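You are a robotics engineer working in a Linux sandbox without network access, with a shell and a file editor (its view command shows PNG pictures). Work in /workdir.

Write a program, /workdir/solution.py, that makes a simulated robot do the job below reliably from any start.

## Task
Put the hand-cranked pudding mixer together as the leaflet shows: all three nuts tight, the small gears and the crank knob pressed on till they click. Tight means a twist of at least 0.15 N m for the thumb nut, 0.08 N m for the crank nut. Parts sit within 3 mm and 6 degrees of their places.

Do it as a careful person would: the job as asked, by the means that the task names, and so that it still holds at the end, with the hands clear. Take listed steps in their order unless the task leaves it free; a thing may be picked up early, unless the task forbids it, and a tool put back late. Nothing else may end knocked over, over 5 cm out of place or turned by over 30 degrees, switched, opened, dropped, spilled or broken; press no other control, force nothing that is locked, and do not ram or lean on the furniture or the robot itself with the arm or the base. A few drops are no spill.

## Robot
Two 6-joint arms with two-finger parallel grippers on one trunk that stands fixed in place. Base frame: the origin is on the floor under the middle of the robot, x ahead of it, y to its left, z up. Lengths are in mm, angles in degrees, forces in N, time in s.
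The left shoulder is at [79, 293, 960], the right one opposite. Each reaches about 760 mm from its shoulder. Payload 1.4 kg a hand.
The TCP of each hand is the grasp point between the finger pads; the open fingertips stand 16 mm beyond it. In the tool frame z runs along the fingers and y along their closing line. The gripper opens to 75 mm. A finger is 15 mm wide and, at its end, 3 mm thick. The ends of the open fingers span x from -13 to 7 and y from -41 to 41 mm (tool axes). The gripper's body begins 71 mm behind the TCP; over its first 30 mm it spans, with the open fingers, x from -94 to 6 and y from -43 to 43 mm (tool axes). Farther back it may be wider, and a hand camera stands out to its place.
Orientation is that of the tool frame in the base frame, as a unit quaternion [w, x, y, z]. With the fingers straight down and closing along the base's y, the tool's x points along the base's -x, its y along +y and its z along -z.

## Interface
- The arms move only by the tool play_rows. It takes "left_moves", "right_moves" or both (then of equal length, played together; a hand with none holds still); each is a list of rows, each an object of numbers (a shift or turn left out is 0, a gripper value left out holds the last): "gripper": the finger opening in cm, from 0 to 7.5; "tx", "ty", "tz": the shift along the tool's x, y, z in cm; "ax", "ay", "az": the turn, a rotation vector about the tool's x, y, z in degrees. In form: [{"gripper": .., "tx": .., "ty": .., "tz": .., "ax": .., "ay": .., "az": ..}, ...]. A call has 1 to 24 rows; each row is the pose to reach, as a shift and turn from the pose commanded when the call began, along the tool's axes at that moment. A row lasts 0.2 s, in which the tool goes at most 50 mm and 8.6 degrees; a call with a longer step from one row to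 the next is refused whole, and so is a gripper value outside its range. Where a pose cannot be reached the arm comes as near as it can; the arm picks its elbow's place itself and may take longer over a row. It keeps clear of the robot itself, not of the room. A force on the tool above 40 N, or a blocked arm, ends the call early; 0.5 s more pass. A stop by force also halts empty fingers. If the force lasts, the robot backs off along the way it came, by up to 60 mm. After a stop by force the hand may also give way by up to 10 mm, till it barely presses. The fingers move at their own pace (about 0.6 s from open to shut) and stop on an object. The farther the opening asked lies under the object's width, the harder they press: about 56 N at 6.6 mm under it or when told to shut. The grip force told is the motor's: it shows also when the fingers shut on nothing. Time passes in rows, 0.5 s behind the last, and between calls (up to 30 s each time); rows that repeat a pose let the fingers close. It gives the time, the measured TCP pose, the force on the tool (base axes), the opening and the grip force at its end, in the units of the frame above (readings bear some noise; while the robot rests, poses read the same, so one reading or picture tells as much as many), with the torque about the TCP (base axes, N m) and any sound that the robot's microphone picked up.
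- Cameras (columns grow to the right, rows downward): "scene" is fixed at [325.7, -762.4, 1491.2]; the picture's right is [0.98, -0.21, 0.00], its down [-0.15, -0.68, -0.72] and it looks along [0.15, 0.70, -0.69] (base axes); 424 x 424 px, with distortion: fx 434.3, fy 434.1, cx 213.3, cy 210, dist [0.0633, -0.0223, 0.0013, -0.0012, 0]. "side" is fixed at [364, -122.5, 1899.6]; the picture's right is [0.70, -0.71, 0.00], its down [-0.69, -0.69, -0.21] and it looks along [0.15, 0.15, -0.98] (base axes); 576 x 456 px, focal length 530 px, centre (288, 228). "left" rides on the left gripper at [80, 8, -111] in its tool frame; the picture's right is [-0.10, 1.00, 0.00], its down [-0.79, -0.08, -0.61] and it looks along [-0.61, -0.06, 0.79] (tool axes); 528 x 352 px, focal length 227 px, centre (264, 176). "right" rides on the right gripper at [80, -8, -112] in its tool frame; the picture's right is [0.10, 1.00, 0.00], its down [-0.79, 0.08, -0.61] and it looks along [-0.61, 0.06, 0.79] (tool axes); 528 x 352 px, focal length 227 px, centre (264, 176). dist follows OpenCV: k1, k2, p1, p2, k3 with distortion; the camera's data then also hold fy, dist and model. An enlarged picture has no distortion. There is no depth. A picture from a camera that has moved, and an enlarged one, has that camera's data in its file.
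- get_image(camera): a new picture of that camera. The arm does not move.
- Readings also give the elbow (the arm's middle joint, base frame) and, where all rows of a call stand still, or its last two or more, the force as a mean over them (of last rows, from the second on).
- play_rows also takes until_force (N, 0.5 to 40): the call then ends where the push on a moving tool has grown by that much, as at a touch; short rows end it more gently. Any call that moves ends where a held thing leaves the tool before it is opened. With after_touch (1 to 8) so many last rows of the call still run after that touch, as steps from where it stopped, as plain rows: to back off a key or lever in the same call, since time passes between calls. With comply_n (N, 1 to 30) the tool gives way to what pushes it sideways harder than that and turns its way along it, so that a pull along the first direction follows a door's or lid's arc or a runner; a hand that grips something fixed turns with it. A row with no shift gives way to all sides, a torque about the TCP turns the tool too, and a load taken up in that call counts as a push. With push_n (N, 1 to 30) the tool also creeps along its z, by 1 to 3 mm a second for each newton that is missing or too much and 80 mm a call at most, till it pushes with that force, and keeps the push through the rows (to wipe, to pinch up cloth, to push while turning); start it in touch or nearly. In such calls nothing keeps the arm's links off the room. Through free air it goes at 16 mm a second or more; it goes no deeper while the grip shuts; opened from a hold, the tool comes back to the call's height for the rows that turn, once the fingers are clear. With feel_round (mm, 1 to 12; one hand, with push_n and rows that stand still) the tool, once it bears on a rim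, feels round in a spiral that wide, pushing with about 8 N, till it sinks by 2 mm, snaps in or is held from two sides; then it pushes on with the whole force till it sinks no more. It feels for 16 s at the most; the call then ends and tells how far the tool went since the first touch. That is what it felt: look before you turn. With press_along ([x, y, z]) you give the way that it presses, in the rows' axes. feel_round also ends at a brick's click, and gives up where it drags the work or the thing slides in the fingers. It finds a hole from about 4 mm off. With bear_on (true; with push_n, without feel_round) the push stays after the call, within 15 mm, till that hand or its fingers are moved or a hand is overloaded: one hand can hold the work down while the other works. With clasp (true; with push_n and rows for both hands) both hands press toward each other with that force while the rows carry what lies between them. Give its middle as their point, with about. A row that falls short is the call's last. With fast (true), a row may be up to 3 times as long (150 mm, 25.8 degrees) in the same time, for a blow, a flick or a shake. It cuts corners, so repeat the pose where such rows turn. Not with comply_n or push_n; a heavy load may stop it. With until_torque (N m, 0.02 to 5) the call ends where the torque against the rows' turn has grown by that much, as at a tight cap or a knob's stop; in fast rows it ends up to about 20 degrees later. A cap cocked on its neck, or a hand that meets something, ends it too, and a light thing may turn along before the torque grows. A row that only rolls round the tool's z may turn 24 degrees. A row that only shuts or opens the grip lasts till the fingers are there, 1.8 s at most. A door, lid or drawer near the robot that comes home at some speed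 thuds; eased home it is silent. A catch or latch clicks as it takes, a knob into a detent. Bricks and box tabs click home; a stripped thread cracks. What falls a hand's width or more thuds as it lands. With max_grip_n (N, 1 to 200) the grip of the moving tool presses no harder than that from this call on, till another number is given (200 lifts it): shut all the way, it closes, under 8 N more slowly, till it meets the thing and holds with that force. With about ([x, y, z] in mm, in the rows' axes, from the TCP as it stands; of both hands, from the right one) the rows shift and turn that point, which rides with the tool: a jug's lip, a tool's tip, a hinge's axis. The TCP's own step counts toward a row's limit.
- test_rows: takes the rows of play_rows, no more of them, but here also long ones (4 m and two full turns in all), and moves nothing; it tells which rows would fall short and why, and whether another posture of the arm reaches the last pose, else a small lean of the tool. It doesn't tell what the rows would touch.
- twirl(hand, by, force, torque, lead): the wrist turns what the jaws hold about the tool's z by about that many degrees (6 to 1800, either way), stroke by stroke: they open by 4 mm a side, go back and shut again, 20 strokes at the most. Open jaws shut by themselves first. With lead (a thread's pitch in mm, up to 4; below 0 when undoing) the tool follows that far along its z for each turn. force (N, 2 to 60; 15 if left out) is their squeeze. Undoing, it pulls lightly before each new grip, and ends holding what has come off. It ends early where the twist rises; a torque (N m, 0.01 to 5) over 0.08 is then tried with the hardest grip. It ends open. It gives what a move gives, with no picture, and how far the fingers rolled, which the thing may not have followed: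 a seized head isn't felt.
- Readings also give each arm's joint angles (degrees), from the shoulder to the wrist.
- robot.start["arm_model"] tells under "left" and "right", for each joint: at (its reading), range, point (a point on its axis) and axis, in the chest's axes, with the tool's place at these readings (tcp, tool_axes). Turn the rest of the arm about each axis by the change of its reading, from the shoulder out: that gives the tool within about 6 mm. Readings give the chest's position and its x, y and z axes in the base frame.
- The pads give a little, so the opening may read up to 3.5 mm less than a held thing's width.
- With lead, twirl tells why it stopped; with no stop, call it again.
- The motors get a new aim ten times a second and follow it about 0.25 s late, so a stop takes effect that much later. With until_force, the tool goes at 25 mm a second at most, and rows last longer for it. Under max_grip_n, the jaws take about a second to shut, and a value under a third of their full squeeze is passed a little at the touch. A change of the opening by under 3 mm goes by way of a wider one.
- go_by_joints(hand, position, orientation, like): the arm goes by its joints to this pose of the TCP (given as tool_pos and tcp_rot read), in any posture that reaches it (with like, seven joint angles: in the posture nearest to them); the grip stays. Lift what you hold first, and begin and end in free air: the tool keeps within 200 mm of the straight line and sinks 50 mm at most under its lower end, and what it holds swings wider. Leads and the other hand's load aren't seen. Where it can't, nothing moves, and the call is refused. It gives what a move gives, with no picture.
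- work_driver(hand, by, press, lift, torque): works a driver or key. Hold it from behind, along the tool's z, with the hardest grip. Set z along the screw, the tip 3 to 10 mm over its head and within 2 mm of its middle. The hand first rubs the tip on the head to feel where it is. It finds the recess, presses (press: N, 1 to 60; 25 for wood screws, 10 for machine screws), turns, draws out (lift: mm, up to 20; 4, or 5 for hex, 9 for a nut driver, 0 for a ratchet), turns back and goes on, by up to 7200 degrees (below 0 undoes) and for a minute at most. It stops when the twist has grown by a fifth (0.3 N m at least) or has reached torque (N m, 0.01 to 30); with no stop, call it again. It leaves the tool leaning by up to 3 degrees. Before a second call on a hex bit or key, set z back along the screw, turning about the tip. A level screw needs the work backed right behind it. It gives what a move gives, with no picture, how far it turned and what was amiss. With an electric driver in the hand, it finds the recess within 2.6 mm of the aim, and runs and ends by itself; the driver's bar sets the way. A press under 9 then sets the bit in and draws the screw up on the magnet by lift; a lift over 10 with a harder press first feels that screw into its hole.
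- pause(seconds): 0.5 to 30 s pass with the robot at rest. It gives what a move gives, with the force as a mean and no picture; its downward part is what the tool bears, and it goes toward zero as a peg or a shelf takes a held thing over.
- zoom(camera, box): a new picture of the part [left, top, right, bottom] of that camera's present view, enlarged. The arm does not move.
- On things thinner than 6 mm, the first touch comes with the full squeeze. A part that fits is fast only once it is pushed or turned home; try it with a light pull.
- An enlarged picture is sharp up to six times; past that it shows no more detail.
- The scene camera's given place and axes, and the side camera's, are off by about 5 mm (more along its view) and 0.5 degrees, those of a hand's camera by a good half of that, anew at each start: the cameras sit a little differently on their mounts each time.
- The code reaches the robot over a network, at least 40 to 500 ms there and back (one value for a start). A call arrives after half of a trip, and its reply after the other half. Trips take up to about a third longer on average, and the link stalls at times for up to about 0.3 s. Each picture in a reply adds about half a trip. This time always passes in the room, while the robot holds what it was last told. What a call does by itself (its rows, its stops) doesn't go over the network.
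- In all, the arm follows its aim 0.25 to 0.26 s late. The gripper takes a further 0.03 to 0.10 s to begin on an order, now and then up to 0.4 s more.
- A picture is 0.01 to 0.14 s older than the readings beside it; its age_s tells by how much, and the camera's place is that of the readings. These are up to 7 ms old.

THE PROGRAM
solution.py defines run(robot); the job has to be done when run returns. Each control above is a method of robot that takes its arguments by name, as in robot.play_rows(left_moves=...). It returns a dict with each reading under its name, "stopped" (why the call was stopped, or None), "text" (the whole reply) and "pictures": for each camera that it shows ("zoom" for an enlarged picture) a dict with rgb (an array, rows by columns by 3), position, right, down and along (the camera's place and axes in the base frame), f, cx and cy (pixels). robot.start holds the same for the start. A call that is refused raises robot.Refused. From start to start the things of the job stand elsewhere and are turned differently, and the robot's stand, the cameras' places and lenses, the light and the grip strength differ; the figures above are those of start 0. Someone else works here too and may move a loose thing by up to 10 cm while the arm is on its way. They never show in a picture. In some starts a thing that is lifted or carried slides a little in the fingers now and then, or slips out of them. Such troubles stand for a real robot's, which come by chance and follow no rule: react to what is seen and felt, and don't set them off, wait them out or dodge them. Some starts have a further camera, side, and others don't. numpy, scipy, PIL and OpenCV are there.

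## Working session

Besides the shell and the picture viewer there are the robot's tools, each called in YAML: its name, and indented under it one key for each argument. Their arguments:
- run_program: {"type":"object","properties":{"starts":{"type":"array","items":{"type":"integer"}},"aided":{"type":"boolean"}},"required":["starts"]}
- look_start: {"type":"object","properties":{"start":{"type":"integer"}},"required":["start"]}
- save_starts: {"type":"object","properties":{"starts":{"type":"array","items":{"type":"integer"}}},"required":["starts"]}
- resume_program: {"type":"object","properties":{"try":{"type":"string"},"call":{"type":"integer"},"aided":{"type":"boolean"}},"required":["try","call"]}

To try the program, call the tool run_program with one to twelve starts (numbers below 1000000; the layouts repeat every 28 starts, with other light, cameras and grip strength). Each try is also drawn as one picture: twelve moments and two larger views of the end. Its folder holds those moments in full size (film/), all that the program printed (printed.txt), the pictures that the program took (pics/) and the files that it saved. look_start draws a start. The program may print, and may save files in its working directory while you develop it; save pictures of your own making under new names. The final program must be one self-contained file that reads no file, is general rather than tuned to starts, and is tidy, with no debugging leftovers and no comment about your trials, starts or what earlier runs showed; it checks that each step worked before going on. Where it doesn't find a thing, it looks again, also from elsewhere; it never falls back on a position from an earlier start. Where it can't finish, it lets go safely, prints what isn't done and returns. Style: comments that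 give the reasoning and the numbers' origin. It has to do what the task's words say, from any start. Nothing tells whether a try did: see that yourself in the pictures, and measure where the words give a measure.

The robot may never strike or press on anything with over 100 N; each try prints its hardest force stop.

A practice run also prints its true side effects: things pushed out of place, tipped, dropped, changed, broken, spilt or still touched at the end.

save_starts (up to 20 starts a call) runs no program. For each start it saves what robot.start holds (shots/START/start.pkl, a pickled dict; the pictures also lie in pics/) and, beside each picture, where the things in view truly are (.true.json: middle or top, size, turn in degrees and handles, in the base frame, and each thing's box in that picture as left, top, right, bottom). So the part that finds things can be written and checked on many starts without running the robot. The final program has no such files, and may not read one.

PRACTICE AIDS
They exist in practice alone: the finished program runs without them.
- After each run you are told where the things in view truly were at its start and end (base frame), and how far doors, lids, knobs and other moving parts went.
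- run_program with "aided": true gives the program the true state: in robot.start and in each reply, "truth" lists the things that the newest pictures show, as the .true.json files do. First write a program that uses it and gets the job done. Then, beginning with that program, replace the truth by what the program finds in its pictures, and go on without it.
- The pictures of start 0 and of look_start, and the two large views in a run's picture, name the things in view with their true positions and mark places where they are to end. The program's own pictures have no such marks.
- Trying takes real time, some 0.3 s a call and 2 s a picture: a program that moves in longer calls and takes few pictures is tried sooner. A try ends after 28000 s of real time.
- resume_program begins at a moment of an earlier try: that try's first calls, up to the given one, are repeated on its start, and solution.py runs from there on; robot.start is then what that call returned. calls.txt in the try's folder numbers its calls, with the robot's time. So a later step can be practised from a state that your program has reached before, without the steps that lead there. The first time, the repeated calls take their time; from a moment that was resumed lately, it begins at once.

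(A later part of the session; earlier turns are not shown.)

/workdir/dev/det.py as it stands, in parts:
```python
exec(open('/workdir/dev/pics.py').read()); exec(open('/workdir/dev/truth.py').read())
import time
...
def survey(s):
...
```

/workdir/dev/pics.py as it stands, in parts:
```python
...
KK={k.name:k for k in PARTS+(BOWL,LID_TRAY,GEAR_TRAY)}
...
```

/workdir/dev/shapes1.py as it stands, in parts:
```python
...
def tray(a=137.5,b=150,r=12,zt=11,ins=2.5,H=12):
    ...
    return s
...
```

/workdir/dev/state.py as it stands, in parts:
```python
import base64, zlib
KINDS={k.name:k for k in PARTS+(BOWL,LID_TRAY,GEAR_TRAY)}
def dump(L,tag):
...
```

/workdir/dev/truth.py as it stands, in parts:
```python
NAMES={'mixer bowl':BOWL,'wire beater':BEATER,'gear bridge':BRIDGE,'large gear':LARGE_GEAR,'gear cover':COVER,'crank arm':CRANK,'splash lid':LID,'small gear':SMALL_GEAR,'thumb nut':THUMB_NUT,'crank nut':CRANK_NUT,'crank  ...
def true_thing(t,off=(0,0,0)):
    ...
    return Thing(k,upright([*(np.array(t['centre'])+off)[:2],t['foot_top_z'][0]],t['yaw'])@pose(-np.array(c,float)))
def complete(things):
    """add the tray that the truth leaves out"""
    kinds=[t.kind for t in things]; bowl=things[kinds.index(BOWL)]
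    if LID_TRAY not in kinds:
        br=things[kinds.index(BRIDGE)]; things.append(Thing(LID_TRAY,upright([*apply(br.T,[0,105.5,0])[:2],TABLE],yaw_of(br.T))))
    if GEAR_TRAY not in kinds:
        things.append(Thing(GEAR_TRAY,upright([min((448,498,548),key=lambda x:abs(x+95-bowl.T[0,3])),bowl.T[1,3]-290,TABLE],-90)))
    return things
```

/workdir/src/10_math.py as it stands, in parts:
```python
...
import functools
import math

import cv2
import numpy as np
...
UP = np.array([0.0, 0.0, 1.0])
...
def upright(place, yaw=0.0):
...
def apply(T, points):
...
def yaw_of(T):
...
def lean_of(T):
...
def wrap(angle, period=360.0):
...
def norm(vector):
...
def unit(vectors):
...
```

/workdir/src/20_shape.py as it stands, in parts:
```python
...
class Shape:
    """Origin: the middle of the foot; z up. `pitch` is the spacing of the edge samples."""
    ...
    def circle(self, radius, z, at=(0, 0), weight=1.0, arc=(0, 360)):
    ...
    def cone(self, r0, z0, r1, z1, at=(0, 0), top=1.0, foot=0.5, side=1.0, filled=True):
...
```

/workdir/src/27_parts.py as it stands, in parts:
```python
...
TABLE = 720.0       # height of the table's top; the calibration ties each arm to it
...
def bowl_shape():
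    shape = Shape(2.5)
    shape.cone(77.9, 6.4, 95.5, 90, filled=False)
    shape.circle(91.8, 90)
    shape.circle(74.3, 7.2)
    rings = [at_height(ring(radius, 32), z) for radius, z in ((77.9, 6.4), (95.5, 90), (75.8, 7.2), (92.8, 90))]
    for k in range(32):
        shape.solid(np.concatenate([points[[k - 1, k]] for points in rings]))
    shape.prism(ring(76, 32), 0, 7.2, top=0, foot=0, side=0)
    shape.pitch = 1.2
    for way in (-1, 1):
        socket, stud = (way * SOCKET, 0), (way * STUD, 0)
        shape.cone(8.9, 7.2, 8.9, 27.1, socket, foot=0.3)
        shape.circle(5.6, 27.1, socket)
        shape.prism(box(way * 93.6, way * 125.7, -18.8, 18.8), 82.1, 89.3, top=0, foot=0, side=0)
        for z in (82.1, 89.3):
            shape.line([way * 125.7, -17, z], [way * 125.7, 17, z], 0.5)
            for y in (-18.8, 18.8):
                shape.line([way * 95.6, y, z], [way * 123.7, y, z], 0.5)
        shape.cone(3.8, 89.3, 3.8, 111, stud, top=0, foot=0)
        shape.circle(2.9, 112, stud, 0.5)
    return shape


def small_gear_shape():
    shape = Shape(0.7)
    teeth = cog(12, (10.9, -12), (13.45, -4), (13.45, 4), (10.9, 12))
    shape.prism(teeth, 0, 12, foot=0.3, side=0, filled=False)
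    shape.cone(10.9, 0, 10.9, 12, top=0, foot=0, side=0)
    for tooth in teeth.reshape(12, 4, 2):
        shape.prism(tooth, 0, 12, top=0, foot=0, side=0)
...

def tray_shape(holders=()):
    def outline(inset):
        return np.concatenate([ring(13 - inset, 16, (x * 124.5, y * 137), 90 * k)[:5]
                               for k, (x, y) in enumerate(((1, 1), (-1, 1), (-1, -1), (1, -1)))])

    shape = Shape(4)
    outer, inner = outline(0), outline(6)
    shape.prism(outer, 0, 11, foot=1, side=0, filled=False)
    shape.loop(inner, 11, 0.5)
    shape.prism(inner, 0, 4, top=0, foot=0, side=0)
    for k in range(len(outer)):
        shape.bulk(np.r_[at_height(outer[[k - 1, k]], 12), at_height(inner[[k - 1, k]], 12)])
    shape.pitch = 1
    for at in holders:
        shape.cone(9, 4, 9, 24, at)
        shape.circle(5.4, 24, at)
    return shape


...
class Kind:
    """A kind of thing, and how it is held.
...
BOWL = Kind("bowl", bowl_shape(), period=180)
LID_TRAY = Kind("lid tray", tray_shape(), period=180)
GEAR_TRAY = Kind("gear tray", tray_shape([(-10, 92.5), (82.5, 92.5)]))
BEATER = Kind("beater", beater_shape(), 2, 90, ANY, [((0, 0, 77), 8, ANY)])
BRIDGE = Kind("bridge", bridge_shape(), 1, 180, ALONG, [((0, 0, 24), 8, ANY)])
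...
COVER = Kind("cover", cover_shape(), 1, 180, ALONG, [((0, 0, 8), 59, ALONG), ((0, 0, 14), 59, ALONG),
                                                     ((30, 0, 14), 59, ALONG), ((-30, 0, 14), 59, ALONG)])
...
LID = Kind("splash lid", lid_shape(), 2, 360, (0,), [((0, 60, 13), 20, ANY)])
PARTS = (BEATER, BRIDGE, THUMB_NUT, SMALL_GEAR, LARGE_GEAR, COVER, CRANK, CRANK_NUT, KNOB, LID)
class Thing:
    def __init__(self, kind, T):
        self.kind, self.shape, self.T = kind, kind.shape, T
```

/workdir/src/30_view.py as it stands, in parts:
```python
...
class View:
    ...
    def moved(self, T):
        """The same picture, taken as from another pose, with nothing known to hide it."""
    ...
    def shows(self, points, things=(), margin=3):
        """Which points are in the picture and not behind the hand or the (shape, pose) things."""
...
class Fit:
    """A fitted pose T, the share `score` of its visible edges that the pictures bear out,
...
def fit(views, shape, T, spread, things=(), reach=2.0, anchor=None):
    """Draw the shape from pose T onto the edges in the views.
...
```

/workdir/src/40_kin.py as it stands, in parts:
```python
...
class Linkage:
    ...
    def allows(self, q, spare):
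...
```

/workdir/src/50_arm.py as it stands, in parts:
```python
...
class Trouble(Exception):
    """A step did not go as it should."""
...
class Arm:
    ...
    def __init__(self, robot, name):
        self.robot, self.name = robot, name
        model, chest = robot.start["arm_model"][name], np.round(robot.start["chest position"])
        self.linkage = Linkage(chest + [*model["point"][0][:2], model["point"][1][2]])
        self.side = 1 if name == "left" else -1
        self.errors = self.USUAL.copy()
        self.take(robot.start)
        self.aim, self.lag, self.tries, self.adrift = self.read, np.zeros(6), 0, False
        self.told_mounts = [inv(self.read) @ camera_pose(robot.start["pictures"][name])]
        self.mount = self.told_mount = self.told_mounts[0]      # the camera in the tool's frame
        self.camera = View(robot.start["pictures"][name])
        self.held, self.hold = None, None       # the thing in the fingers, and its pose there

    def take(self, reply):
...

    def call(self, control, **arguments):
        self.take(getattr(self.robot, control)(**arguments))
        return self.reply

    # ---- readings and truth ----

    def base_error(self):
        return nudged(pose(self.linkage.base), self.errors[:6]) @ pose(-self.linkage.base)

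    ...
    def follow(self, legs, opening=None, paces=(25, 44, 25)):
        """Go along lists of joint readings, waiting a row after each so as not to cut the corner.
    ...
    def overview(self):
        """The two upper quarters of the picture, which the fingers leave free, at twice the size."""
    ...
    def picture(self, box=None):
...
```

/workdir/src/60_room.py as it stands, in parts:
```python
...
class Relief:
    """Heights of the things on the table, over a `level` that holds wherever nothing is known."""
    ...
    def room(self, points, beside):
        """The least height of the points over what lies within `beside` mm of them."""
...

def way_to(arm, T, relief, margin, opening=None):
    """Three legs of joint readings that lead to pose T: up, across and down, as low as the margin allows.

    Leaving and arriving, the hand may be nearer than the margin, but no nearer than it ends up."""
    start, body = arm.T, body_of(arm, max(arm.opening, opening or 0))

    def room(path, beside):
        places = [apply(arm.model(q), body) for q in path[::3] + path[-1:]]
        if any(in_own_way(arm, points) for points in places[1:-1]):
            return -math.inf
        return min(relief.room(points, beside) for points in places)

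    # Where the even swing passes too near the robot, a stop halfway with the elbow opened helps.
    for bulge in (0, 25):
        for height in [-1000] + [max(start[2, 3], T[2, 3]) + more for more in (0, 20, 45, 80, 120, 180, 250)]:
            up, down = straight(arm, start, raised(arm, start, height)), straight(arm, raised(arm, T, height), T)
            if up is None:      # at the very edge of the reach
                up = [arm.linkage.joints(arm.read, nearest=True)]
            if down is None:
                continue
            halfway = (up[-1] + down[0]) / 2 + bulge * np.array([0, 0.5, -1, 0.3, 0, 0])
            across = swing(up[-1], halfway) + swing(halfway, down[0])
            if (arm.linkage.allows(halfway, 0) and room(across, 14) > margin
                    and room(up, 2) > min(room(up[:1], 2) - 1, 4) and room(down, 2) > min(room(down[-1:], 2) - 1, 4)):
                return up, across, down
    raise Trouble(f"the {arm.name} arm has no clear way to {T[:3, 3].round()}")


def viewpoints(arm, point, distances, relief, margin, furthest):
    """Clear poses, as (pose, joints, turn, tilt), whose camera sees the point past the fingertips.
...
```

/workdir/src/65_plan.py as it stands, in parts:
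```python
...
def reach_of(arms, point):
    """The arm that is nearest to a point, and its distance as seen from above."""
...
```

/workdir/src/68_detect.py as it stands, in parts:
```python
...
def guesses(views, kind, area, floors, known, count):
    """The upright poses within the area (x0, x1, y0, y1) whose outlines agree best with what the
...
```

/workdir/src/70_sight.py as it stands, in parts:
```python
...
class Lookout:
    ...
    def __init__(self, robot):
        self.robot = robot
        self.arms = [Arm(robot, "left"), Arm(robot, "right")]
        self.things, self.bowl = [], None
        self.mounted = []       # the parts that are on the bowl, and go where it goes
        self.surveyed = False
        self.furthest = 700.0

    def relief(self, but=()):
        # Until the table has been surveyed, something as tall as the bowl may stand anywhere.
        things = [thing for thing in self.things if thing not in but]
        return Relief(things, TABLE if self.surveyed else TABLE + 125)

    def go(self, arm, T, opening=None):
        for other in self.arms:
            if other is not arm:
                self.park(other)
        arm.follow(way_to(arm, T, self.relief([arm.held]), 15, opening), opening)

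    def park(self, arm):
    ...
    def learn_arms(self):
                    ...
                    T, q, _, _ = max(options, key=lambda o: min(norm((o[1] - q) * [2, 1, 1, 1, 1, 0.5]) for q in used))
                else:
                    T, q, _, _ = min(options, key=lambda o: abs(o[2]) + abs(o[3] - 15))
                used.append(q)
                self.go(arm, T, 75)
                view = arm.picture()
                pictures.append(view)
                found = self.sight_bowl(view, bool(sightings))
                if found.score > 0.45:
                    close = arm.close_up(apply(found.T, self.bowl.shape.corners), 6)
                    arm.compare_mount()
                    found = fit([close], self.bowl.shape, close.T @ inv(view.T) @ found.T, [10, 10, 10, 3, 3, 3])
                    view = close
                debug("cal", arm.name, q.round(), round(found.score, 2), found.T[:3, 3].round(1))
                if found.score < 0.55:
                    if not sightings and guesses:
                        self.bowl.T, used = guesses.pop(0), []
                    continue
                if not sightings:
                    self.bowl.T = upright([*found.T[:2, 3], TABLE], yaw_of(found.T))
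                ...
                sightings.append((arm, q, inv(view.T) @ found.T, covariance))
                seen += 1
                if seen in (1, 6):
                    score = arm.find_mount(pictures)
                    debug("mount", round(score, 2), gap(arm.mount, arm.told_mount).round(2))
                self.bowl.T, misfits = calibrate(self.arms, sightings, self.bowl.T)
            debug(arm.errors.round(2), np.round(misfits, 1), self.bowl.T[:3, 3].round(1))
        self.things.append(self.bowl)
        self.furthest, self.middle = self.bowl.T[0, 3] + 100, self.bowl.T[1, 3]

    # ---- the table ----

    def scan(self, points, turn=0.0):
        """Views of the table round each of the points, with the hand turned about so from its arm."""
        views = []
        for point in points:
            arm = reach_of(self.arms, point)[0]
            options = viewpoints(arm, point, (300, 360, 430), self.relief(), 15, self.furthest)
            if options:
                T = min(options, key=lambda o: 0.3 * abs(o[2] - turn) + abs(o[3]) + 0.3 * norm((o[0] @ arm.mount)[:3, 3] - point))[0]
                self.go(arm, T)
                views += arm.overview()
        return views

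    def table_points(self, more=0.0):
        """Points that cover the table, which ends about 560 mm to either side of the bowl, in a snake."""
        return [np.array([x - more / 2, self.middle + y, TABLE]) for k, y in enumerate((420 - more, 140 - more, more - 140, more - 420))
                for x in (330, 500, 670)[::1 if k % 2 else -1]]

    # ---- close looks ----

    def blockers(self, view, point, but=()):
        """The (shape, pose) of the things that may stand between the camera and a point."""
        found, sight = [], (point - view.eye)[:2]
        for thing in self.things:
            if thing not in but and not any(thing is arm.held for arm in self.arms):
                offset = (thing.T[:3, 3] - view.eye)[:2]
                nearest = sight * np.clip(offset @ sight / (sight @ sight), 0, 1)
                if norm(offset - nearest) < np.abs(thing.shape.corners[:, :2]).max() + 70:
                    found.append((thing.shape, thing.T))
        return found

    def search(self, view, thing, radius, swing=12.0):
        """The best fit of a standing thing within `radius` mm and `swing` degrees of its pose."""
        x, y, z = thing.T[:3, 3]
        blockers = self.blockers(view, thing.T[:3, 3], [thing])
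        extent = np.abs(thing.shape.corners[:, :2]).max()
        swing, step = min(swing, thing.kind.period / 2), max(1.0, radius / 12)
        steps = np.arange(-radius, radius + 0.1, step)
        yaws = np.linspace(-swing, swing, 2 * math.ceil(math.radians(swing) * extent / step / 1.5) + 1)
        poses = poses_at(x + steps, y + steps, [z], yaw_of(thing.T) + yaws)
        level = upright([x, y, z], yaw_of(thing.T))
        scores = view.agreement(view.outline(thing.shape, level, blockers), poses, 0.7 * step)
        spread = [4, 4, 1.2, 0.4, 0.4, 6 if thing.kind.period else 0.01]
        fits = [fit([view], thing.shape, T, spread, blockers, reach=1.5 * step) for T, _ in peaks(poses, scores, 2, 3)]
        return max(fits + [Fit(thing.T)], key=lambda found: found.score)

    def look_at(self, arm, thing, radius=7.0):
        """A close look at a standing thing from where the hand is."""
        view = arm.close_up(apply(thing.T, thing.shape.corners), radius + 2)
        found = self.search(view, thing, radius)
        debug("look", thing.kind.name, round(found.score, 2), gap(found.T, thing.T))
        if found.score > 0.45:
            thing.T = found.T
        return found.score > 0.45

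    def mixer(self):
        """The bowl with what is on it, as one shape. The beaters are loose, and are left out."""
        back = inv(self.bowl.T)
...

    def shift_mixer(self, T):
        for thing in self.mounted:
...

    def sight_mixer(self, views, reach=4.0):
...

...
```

```bash
cd /workdir && f=$(grep -l "tighten" runs/*/debug.txt | head -2 | tail -1); echo $f; grep -v "^mixer\|^look\|>>" $f | cut -c1-200 | sed -n 1,70p; cat runs/032*/printed.txt | tail -30 | cut -c1-400
```

```text
runs/032_start2/debug.txt
== STATE cnut_on call 757
WIND left 10 76.2986371829212 -143.7013628170788
  stroke 0 219 None 23.2 [-0.05, 0.01, 0.01]
  height 6.9 7.5 ([0.0, -1.0, 6.5], 23, 'tilt', 0, 'yaw', -80.0, 'bowl', -103.0, 0)
  stroke 1 219 None 23.0 [-0.01, -0.04, 0.0]
  height 6.2 7.1 ([0.0, -1.0, 5.5], 163, 'tilt', 0, 'yaw', 60.0, 'bowl', -103.0, 0)
  stroke 2 219 None 22.6 [-0.11, -0.09, 0.0]
  height 5.4 6.3 ([0.0, -1.0, 5.5], -55, 'tilt', 0, 'yaw', -158.0, 'bowl', -103.0, 0)
  stroke 3 219 None 22.7 [-0.05, -0.04, 0.02]
  height 4.6 5.7 ([0.0, -1.0, 4.5], 94, 'tilt', 0, 'yaw', -9.0, 'bowl', -103.0, 0)
  stroke 4 220 None 22.7 [-0.1, -0.1, 0.09]
  height 3.9 4.9 ([0.0, -1.0, 4.5], -116, 'tilt', 0, 'yaw', 141.0, 'bowl', -103.0, 0)
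  stroke 5 219 None 22.7 [-0.06, -0.04, 0.08]
  height 3.1 4.3 ([0.0, -1.0, 3.5], 34, 'tilt', 0, 'yaw', -69.0, 'bowl', -103.0, 0)
  stroke 6 219 None 22.7 [-0.01, 0.04, 0.02]
  height 2.4 3.7 ([1.0, -1.0, 3.5], -176, 'tilt', 0, 'yaw', 81.0, 'bowl', -103.0, 0)
  stroke 7 219 None 22.8 [-0.07, 0.02, 0.06]
  height 1.6 2.8 ([1.0, -1.0, 2.5], -28, 'tilt', 0, 'yaw', -131.0, 'bowl', -103.0, 0)
  stroke 8 219 None 22.7 [-0.1, -0.05, 0.06]
  height 0.8 2.5 ([0.0, -1.0, 1.5], 124, 'tilt', 0, 'yaw', 21.0, 'bowl', -103.0, 0)
  stroke 9 219 None 22.7 [-0.14, -0.03, 0.02]
  height 0.1 1.8 ([0.0, -1.0, 1.5], -86, 'tilt', 0, 'yaw', 171.0, 'bowl', -103.0, 0)
  stroke 10 28 stopped in row 5 (left hand): the torque grew by the amount asked; the commanded pose is now the measured one 22.7 [-0.05, -0.03, -0.06]
  height 0 1.8 ([0.0, -1.0, 1.5], -105, 'tilt', 0, 'yaw', 152.0, 'bowl', -103.0, 0)
  tighten 8 stopped in row 6 (left hand): the torque grew by the amount asked; the commanded pose is now the measured one 22.4 [-0.01, -0.03, -0.14]
  height 2.0 ([0.0, -1.0, 1.5], -113, 'tilt', 0, 'yaw', 144.0, 'bowl', -103.0, 0)
== STATE cnut call 855
crank 0.6846338322923846 [ 0.28 -0.3   1.04 -0.91 -0.02  0.26] ([0.1, 0.6, 0.0], 0, 'tilt', 2, 'yaw', 77.0, 'bowl', -103.0, 0)
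FETCH crank knob [441. 339. 725.] left 0 0.0
down [ 0.13 -0.06  0.19 -0.19 -0.   -0.29]
shut [-0.1  -0.02 -0.21 -0.19 -0.   -0.29] 22.1 57.0
held 0.8 [ 0.22  0.03  0.63  0.09  0.   -0.12] 22.1
== STATE knob_over call 866
held 0.77 [ 0.05  0.04  0.12 -0.11  0.2   0.69] 22.1
align [-1.08 -1.38 -1.49  0.96  0.74 -0.64] [-1.05  0.87  0.67 -0.3   0.6   0.23]
held 0.74 [-0.02  0.01 -0.03  0.   -0.1   0.79] 22.1
align [ 0.03  0.68 -1.14  0.36 -0.02 -0.88] [-0.94  0.98 -0.31 -0.07  0.67  0.1 ]
  lower 8 [ 0.16 -0.67  8.84 -0.06 -0.24  0.21] [ 1.4 -0.5  0.7]
held 0.75 [-0.01 -0.03  0.03  0.07  0.01  0.98] 22.1
  at [-0.27 -0.82  9.76 -0.28 -0.35 -0.79] true ([-0.6, -0.2, 9.1], 1, 'tilt', 1, 'yaw', -71.0, 'bowl', -103.0, 0)
held 0.75 [-0.08 -0.05  0.05  0.1  -0.15  0.87] 22.1
push 4 [ 1.7 -1.2  2. ] [-0.7  -1.13  0.31 -0.51 -0.27 -1.75] ([-0.5, -1.2, 0.1], 1, 'tilt', 1, 'yaw', -71.0, 'bowl', -103.0, 0)
END knob [-0.62 -0.75 -0.05 -1.43  0.35  0.  ] ([-0.3, -0.2, -0.9], 1, 'tilt', 2, 'yaw', -70.0, 'bowl', -103.0, 0)
== STATE knob call 885
FETCH splash lid [406. 469. 724.] left 0 0.6
down [ 0.97 -1.18 -1.16 -0.    0.19  0.08]
shut [ 1.7  -0.27 -1.25  0.05  0.09  0.07] 18.3 56.9
held 0.74 [-0.58 -0.13  0.18 -0.06 -0.04  0.13] 18.3
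== STATE lid0_over call 896
held 0.74 [ 0.17  0.08  0.05  0.2  -0.11 -0.06] 18.3
align [-2.05 -0.12 -0.64  0.31 -0.   -0.53] [-0.79 -0.2  -0.45  0.2   0.07  0.19]
  lower 13.5 [ 0.55 -0.58 13.45  0.09 -0.13 -0.34] [0.4 0.1 0.4]
held 0.53 [ 0.13  0.22 -0.36  0.07  0.11  0.17] 18.3
align [ 1.61  1.16  0.89 -0.08  0.32  0.06] [-0.73  0.22 -0.66  0.27 -0.04  0.16]
held 0.53 [ 0.04  0.15 -0.22 -0.01  0.12  0.15] 18.3
align [ 1.43 -0.56  0.12  0.05  0.33 -0.07] [-0.65 -0.04 -0.87  0.27  0.06  0.18]
  lower -1.5 [-0.52  0.95  0.17 -0.02 -0.1  -0.1 ] [-1.   0.7  2.4]
held 0.5 [-0.14 -0.83  0.6  -0.58 -0.16 -0.77] 18.3
  at [ 0.72  1.78  0.65 -0.69 -0.39  0.59] true ([1.4, 1.6, 0.5], 0, 'tilt', 1, 'yaw', 77.0, 'bowl', -103.0, 0)
  lower -4 [-1.1   1.67 -1.29 -0.16 -0.26  0.39] [-3.5  1.   6.1]
held 0.46 [-0.    0.27 -0.06  0.3   0.04  0.26] 18.3
  end [ 0.99  1.77 -0.05  0.08 -0.21  0.23] ([1.4, 1.6, -0.5], 0, 'tilt', 0, 'yaw', 77.0, 'bowl', -103.0, 0)
END lid0 [ 0.38  0.88 -1.15 -0.08  0.51  0.43] ([1.4, 1.6, -0.5], 0, 'tilt', 0, 'yaw', 77.0, 'bowl', -103.0, 0)
== STATE lid0 call 921
FETCH splash lid [504. 477. 724.] left 20 1.8
down [0.89 1.27 1.7  0.01 0.01 0.11]
down [ 1.11 -0.15  0.52  0.02  0.12  0.08]
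shut [ 1.11 -0.06  0.39 -0.21  0.03  0.05] 18.1 57.3
held 0.76 [ 0.2   0.27  0.37  0.11 -0.11  0.04] 18.1
== STATE lid1_over call 933
```

```bash
cd /workdir && grep -v "^mixer\|^look\|>>" runs/025_start2/debug.txt | cut -c1-210 | grep -A40 "WIND" | grep -B6 -A2 "tighten" | head -50; ls runs/032_start2; cat runs/032_start2/calls.txt | sed -n 845,852p | cut -c1-200
```

```text
  stroke 8 219 None 26.7 [0.07, -0.14, 0.04]
  height 0.7 0.6 ([-1.1, 0.0, 0.5], -146, 'tilt', 0, 'yaw', 178.0, 'bowl', -101.0, 0)
  stroke 9 219 None 26.7 [0.14, 0.01, 0.12]
  height 0 0.1 ([0.1, 0.8, -0.5], 7, 'tilt', 0, 'yaw', -29.0, 'bowl', -102.0, 0)
  stroke 10 13 stopped in row 3 (right hand): the torque grew by the amount asked; the commanded pose is now the measured one 26.6 [-0.09, 0.14, -0.04]
  height 0 0.1 ([-0.9, -0.2, -0.5], 4, 'tilt', 0, 'yaw', -32.0, 'bowl', -102.0, 0)
  tighten 13 stopped in row 8 (right hand): the torque grew by the amount asked; the commanded pose is now the measured one 26.9 [0.02, 0.02, -0.06]
  height -0.1 ([-1.0, 0.4, -0.5], -6, 'tilt', 0, 'yaw', -43.0, 'bowl', -103.0, 0)
== STATE nut2 call 494
calls.txt
debug.txt
film
film.png
pics
printed.txt
solution.py
state_cnut.pkl
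state_cnut_on.pkl
state_knob.pkl
state_knob_over.pkl
state_lid0.pkl
state_lid0_over.pkl
state_lid1.pkl
state_lid1_over.pkl
845 1430.5 s play_rows
846 1432.2 s play_rows
847 1432.4 s get_image
848 1432.9 s zoom
849 1434.6 s play_rows
850 1437.2 s play_rows
851 1438.3 s play_rows
852 1439.6 s play_rows
```

```bash
cd /workdir && cp -r src /tmp/src_bak1 && python3 - <<'E'
def sub(p,*pairs):
    s=open(p).read()
    for a,b in pairs:
        assert s.count(a)==1,(p,a,s.count(a))
        s=s.replace(a,b)
    open(p,'w').write(s)

sub('src/27_parts.py',
('def tray_shape(holders=()):','def tray_shape():'),
('''    shape.pitch = 1
    for at in holders:
        shape.cone(9, 4, 9, 24, at)
        shape.circle(5.4, 24, at)
    return shape
''','''    return shape


def tube_shape():
    shape = Shape()
    shape.cone(9, 0, 9, 20)
    shape.circle(5.4, 20)
    return shape
'''),
('''LID_TRAY = Kind("lid tray", tray_shape(), period=180)
GEAR_TRAY = Kind("gear tray", tray_shape([(-10, 92.5), (82.5, 92.5)]))
''','''TRAY = Kind("tray", tray_shape(), 2, 180)
TUBE = Kind("holder tube", tube_shape(), 2, 0)      # these stand fixed on one of the trays
'''),
('''        self.kind, self.shape, self.T = kind, kind.shape, T
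''','''        self.kind, self.shape, self.T = kind, kind.shape, T
        self.home = T           # where it was last taken from the table
        self.tight = False
'''))

sub('src/50_arm.py',
('''        self.held, self.hold = None, None       # the thing in the fingers, and its pose there
''','''        self.held = self.hold = self.grip = None        # the thing in the fingers, its pose there, the Grip
        self.clicked = False
'''),
('''    def call(self, control, **arguments):
        self.take(getattr(self.robot, control)(**arguments))
        return self.reply
''','''    def call(self, control, **arguments):
        try:
            self.take(getattr(self.robot, control)(**arguments))
        except self.robot.Refused as refusal:
            raise Trouble(f"the robot refused a move: {refusal}") from None
        self.clicked |= bool(re.search(r"heard.*(snap|click)", self.reply["text"]))
        return self.reply
'''))
sub('src/10_math.py',('import math\n','import math\nimport re\n'))

sub('src/60_room.py',
('''def way_to(arm, T, relief, margin, opening=None):
    """Three legs of joint readings that lead to pose T: up, across and down, as low as the margin allows.
''','''def way_to(arm, T, relief, margin, opening=None, least=0.0):
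    """Three legs of joint readings that lead to pose T: up, across and down. The hand crosses as low
    as the margin allows, but above the height `least`.
'''),
('''    def room(path, beside):
''','''    def room(path, beside, floor=0.0):
'''),
('''        return min(relief.room(points, beside) for points in places)
''','''        return min(min(relief.room(points, beside), points[:, 2].min() - floor) for points in places)
'''),
('room(across, 14) > margin','room(across, 14, least - margin) > margin'))

s=open('src/70_sight.py').read()
a=s.index('    # ---- the table ----'); b=s.index('    # ---- close looks ----')
s=s[:a]+'''    # ---- the table ----

    def missing(self):
        return [kind for kind in (BOWL, TRAY, TUBE) + PARTS
                if sum(thing.kind is kind for thing in self.things) < kind.count]

    def lose(self, thing):
        """The thing is not where it was thought to be."""
        self.things = [other for other in self.things if other is not thing]
        self.mounted = [other for other in self.mounted if other is not thing]
        self.last_seen = apply(thing.T, thing.kind.middle)

    def look_from_above(self, point, turn=0.0, distances=(300, 360, 430), arm=None):
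        """Bring a hand's camera over a point, turned about so from the arm. Returns the arm, if it can."""
        arm = arm or reach_of(self.arms, point)[0]
        options = viewpoints(arm, point, distances, self.relief([arm.held]), 15, self.furthest)
        if not options:
            return None
        self.go(arm, min(options, key=lambda option: abs(option[2] - turn) + 3 * abs(option[3])
                         + norm((option[0] @ arm.mount)[:3, 3] - point))[0])
        return arm

    def confirm(self, views, kind, T):
        """Fit a guessed thing in each of the views that show it. Its score is halfway between their
        mean and their best, since something that is not yet known may hide it in some."""
        outline = apply(T, kind.rim + kind.height / 2 * UP)
        middle, small = outline.mean(0), kind.extent < 60
        views = [view for view in views if unit(view.eye - middle)[2] > 0.45
                 and view.shows(outline, self.blockers(view, middle)).mean() > (0.6 if small else 0.3)]
        fits = [self.search(view, Thing(kind, T), max(7.0, kind.extent / 10), 45 if kind.period <= 90 else 12)
                for view in views]
        best, scores = max(fits + [Fit(T)], key=lambda found: found.score), [found.score for found in fits]
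        if not small:       # one view may show no more of it than a straight edge
            best = fit(views, kind.shape, best.T, [8, 8, 1, 0.3, 0.3, 3], reach=4)
        return Fit(upright([*best.T[:2, 3], T[2, 3]], yaw_of(best.T)), (max(scores + [0]) + sum(scores) / (len(scores) + 0.2)) / 2)

    def recognise(self, views, area, sure):
        """Add the missing things that the views show. The large ones go first: they give the
        height at which the small ones stand, and their edges are then no longer taken for others."""
        for kinds in ((TRAY,), (LID, COVER, BRIDGE), PARTS + (TUBE,)):
            floors = Relief([thing for thing in self.things if thing.kind is TRAY])
            known = [(thing.shape, thing.T) for thing in self.things]
            found = [(self.confirm(views, kind, T), kind) for kind in self.missing() if kind in kinds
                     for T, _ in guesses(views, kind, area, floors, known, 24)]
            for best, kind in sorted(found, key=lambda pair: -pair[0].score):
                thing = Thing(kind, best.T)
                if best.score > 0.35 and not any(overlap(thing, other) for other in self.things):
                    debug("  seen", kind.name, round(best.score, 2), best.T[:3, 3].round(), round(yaw_of(best.T)), "" if kind in self.missing() else "SPARE")
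                if best.score > sure and kind in self.missing() and not any(overlap(thing, other) for other in self.things):
                    self.things.append(thing)

    def find_missing(self):
        """Look round where a part was last seen, then all over the table, then again from other sides."""
        # The table reaches about 600 mm to either side of where the bowl first stood, and 330 mm to the front.
        table = [self.middle + [x, y, 0] for k, y in enumerate((320, 120, -60, -240, -440))
                 for x in (-210, -100, 10, 120)[::1 if k % 2 else -1]]
        area = self.middle[[0, 0, 1, 1]] + [-330, 260, -620, 560]
        rounds = [([point + [0, aside, 0] for point in table], turn, area, sure)
                  for aside, turn, sure in ((0, 0, 0.5), (90, 50, 0.47), (-70, -50, 0.42))]
        if self.last_seen is not None:
            x, y, _ = self.last_seen
            near = [np.array([x + 75 * k, y, TABLE]) for k in (-1, 0, 1)]
            rounds[:0] = [(near, turn, [x - 170, x + 170, y - 170, y + 170], 0.55) for turn in (0, 50)]
        views = []
        for points, turn, area, sure in rounds:
            if not any(kind.handles for kind in self.missing()):
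                return
            for point in points:
                arm = self.look_from_above(point, turn)
                views += arm.overview() if arm else []
            self.recognise(views, area, sure)
        lost = [kind.name for kind in self.missing() if kind.handles]
        if lost:
            raise Trouble("not to be found: " + ", ".join(lost))

'''+s[b:]
open('src/70_sight.py','w').write(s)
sub('src/70_sight.py',
('''        self.surveyed = False
        self.furthest = 700.0
''','''        self.middle = None      # where the bowl first stood
        self.furthest = 700.0   # the leaflet stands behind this x
        self.last_seen = None   # where the part that went missing was
        self.busy = None        # the arm that is not parked
'''),
('''        # Until the table has been surveyed, something as tall as the bowl may stand anywhere.
        things = [thing for thing in self.things if thing not in but]
        return Relief(things, TABLE if self.surveyed else TABLE + 125)
''','''        # What has not been found may stand anywhere, and on a tray.
        level = TABLE + max([kind.height + 8 for kind in self.missing() if kind.handles], default=0)
        return Relief([thing for thing in self.things if thing not in but], level)

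    def loose(self):
        return [thing for thing in self.things if thing.kind.handles and thing not in self.mounted]
'''),
('''        arm.follow(way_to(arm, T, self.relief([arm.held]), 15, opening), opening)
''','''        self.busy = arm
        # Loose things may have been moved unseen, so on a long way an empty hand clears them all.
        tallest = max([thing.kind.height + 10 for thing in self.loose()], default=0)
        least = TABLE + tallest if not arm.held and norm((T - arm.T)[:2, 3]) > 50 else 0.0
        arm.follow(way_to(arm, T, self.relief([arm.held]), 15, opening, least), opening)
'''),
("self.furthest, self.middle = self.bowl.T[0, 3] + 100, self.bowl.T[1, 3]","self.middle = self.bowl.T[:3, 3]\n        self.furthest = self.middle[0] + 100"),
('''        if found.score > 0.45:
            self.shift_mixer(found.T)
        return found.score > 0.45
''','''        good = found.score > 0.38 and abs(found.T[2, 3] - TABLE) < 8 and lean_of(found.T) < 3
        if good:
            self.shift_mixer(found.T)
        return good

    def find_mixer(self):
        """Look at the mixer from above, and search for it if it has moved. Returns the arm that looks."""
        for turn, distance in ((0, 230), (0, 330), (50, 380), (-50, 380)):
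            arm = self.look_from_above(self.bowl.T[:3, 3] + 80 * UP, turn, (distance, distance + 60),
                                       self.busy if self.busy.held else None)
            if arm:
                view, before = arm.picture(), self.bowl.T
                if self.sight_mixer([view], 6):
                    return arm
                # The ears look the same either way round; the nearer way keeps the seats' names.
                self.shift_mixer(self.search(view, self.bowl, 120, 90).T)
                self.shift_mixer(self.search(view, self.bowl, 12, 15).T)
                if self.sight_mixer([view], 6):
                    return arm
                self.shift_mixer(before)
        raise Trouble("the bowl is not to be found")
'''))
open('src/68_detect.py','a').write('''def overlap(a, b):
    """Whether two things can't both be there. Anything may stand on a tray."""
    if (a.kind is TRAY) != (b.kind is TRAY) or norm((a.T - b.T)[:2, 3]) > 400:
        return False
    outlines = [apply(thing.T, thing.kind.rim)[:, :2].astype(np.float32) for thing in (a, b)]
    outlines = [cv2.convexHull(outline) for outline in outlines]
    return cv2.intersectConvexConvex(*outlines)[0] > 0.25 * min(map(cv2.contourArea, outlines))


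''')
E
sed -i 's/LID_TRAY,GEAR_TRAY/TRAY,TUBE/' dev/pics.py dev/state.py
python3 - <<'E'
p='/workdir/dev/truth.py'; s=open(p).read()
s=s.replace("'grey lid tray':LID_TRAY,'grey gear tray':GEAR_TRAY","'grey lid tray':TRAY,'grey gear tray':TRAY"); s=s[:s.index('def complete')]
open(p,'w').write(s)
E
cat > /tmp/t5.py <<'E'
exec(open('/workdir/dev/det.py').read())
import sys
for s in map(int,sys.argv[1:]):
    L,views,true=survey(s); b=L.bowl.T[:3,3]; L.things=[L.bowl]; log=[]
    def debug(*a): log.append(a)
    t0=time.time(); L.recognise(views,b[[0,0,1,1]]+[-330,260,-620,560],0.5)
    out=[]
    for a in log:
        k=KK[a[1]]; T=upright(a[3],a[4]); e=min([(norm((T-t.T)[:2,3]),wrap(a[4]-yaw_of(t.T),k.period or 1e-6)) for t in true if t.kind is k]+[(999,0)])
        out.append(f"{a[1]} {a[2]:.2f}"+(f" ({e[0]:.0f},{e[1]:.0f})" if e[0]>5 or abs(e[1])>5 else '')+(' SPARE' if a[5] else ''))
    print(s,f'{time.time()-t0:.0f}s','MISSING',[k.name for k in L.missing()],'; '.join(out),flush=True)
E
export OMP_NUM_THREADS=1; (timeout 570 python3 /tmp/t5.py 29 59 4 34 11 > /tmp/o1 2>&1 &) ; timeout 570 python3 /tmp/t5.py 40 14 44 46 35 > /tmp/o2 2>&1; sleep 8; cat /tmp/o1 /tmp/o2
```

```text
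29 91s MISSING ['beater'] tray 0.65; tray 0.53 (6,0); cover 0.84; bridge 0.83; splash lid 0.80; splash lid 0.78; cover 0.37 (447,-15) SPARE; thumb nut 0.81 (3,-9); crank arm 0.78; thumb nut 0.76 (3,-9); beater 0.75; crank nut 0.72 (5,-10); crank knob 0.70; small gear 0.65; holder tube 0.63 (999,0); large gear 0.62; holder tube 0.62 (999,0); small gear 0.59; holder tube 0.45 (999,0) SPARE; beater 0.37
59 89s MISSING [] tray 0.68; tray 0.58 (5,0); splash lid 0.91 (4,6); cover 0.87; splash lid 0.87; bridge 0.80; splash lid 0.36 (356,-100) SPARE; thumb nut 0.73 (1,8); crank nut 0.69 (1,-9); large gear 0.68; crank knob 0.67; beater 0.66 (5,0); beater 0.66; thumb nut 0.65 (2,-10); crank arm 0.61; holder tube 0.60 (999,0); small gear 0.58; small gear 0.57; holder tube 0.57 (999,0); crank knob 0.41 (224,0) SPARE; crank knob 0.40 (224,0) SPARE
4 89s MISSING ['small gear'] tray 0.55; tray 0.52 (17,-90); tray 0.39 (277,5) SPARE; splash lid 0.90; cover 0.86; bridge 0.77; splash lid 0.77; crank nut 0.76 (1,9); holder tube 0.73 (999,0); thumb nut 0.71 (2,-10); beater 0.69; crank arm 0.67; thumb nut 0.64 (2,9); crank knob 0.63; beater 0.62; large gear 0.61; holder tube 0.58 (999,0); thumb nut 0.53 (312,0) SPARE; small gear 0.52; small gear 0.48; small gear 0.48
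34 82s MISSING ['beater'] tray 0.62; tray 0.60 (6,-1); cover 0.88; splash lid 0.84; bridge 0.83; splash lid 0.79; crank arm 0.80; thumb nut 0.80 (1,-9); crank knob 0.73; beater 0.71; crank nut 0.70 (2,9); large gear 0.67; holder tube 0.67 (999,0); holder tube 0.63 (999,0); small gear 0.58; thumb nut 0.55 (3,-10); small gear 0.55
11 89s MISSING [] tray 0.59; tray 0.58 (6,0); splash lid 0.90; cover 0.87; bridge 0.85; splash lid 0.74; holder tube 0.79 (999,0); thumb nut 0.72 (1,-10); beater 0.71 (11,0); crank nut 0.69 (3,-10); beater 0.69; crank arm 0.67 (7,1); thumb nut 0.67 (1,-10); holder tube 0.62 (999,0); small gear 0.61; crank knob 0.60; small gear 0.57; large gear 0.55 (1,-15); holder tube 0.39 (999,0) SPARE
40 86s MISSING ['beater'] tray 0.60 (13,0); tray 0.57 (8,0); splash lid 0.85; cover 0.84; splash lid 0.82; bridge 0.79; thumb nut 0.77 (2,-10); crank nut 0.76 (5,-10); beater 0.75; crank knob 0.66; thumb nut 0.64 (0,-10); holder tube 0.63 (999,0); large gear 0.63; small gear 0.62; small gear 0.62; crank arm 0.60; holder tube 0.58 (999,0); crank knob 0.41 (178,-0) SPARE; crank knob 0.38 (178,-0) SPARE; crank knob 0.38 (461,-0) SPARE; beater 0.37 (6,-14); crank knob 0.37 (441,-0) SPARE; crank knob 0.37 (441,-0) SPARE
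14 89s MISSING ['crank arm'] tray 0.67; tray 0.55; cover 0.90; splash lid 0.85; bridge 0.80; splash lid 0.79; bridge 0.39 (459,-86) SPARE; crank knob 0.72; crank nut 0.71 (2,-10); holder tube 0.71 (999,0); thumb nut 0.69 (4,-10); beater 0.69; beater 0.68 (7,0); thumb nut 0.66 (2,-10); large gear 0.66; small gear 0.63; holder tube 0.62 (999,0); small gear 0.54; crank knob 0.47 (409,-0) SPARE; crank knob 0.47 (409,-0) SPARE
44 82s MISSING ['crank arm'] tray 0.76; tray 0.55; tray 0.38 (286,88) SPARE; tray 0.35 (308,0) SPARE; cover 0.89; splash lid 0.86; splash lid 0.78; bridge 0.75; splash lid 0.43 (275,-106) SPARE; thumb nut 0.79 (3,-10); beater 0.74; crank nut 0.72 (1,9); beater 0.70; crank knob 0.69 (5,-0); large gear 0.66; thumb nut 0.65 (7,9); small gear 0.64; holder tube 0.63 (999,0); small gear 0.59; holder tube 0.59 (999,0); crank knob 0.39 (175,-0) SPARE; crank knob 0.39 (489,-0) SPARE
46 84s MISSING ['small gear'] tray 0.57; tray 0.56; bridge 0.84; splash lid 0.83; splash lid 0.80; cover 0.76; thumb nut 0.79 (2,-10); thumb nut 0.76 (2,9); beater 0.74; crank arm 0.72; crank nut 0.72 (3,-10); holder tube 0.72 (999,0); large gear 0.68; small gear 0.68; holder tube 0.64 (999,0); crank knob 0.64; beater 0.55; small gear 0.49; small gear 0.49; small gear 0.47; thumb nut 0.41 (232,3) SPARE; crank nut 0.41 (364,-7) SPARE; crank nut 0.41 (376,3) SPARE; thumb nut 0.41 (232,3) SPARE; thumb nut 0.41 (231,6) SPARE; thumb nut 0.37 (232,2) SPARE; crank knob 0.37 (359,-0) SPARE; crank knob 0.36 (650,-0) SPARE
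35 90s MISSING [] tray 0.63; tray 0.50 (8,-1); cover 0.88; splash lid 0.86; bridge 0.84; splash lid 0.79; cover 0.42 (381,53) SPARE; splash lid 0.40 (819,-19) SPARE; bridge 0.39 (244,-19) SPARE; bridge 0.38 (511,-19) SPARE; thumb nut 0.79 (2,-10); holder tube 0.74 (999,0); beater 0.74; crank nut 0.72 (1,-9); crank knob 0.72; beater 0.70 (5,0); crank arm 0.69; small gear 0.67; thumb nut 0.67 (5,-10); holder tube 0.66 (999,0); small gear 0.65 (5,0); large gear 0.65; holder tube 0.38 (999,0) SPARE
```

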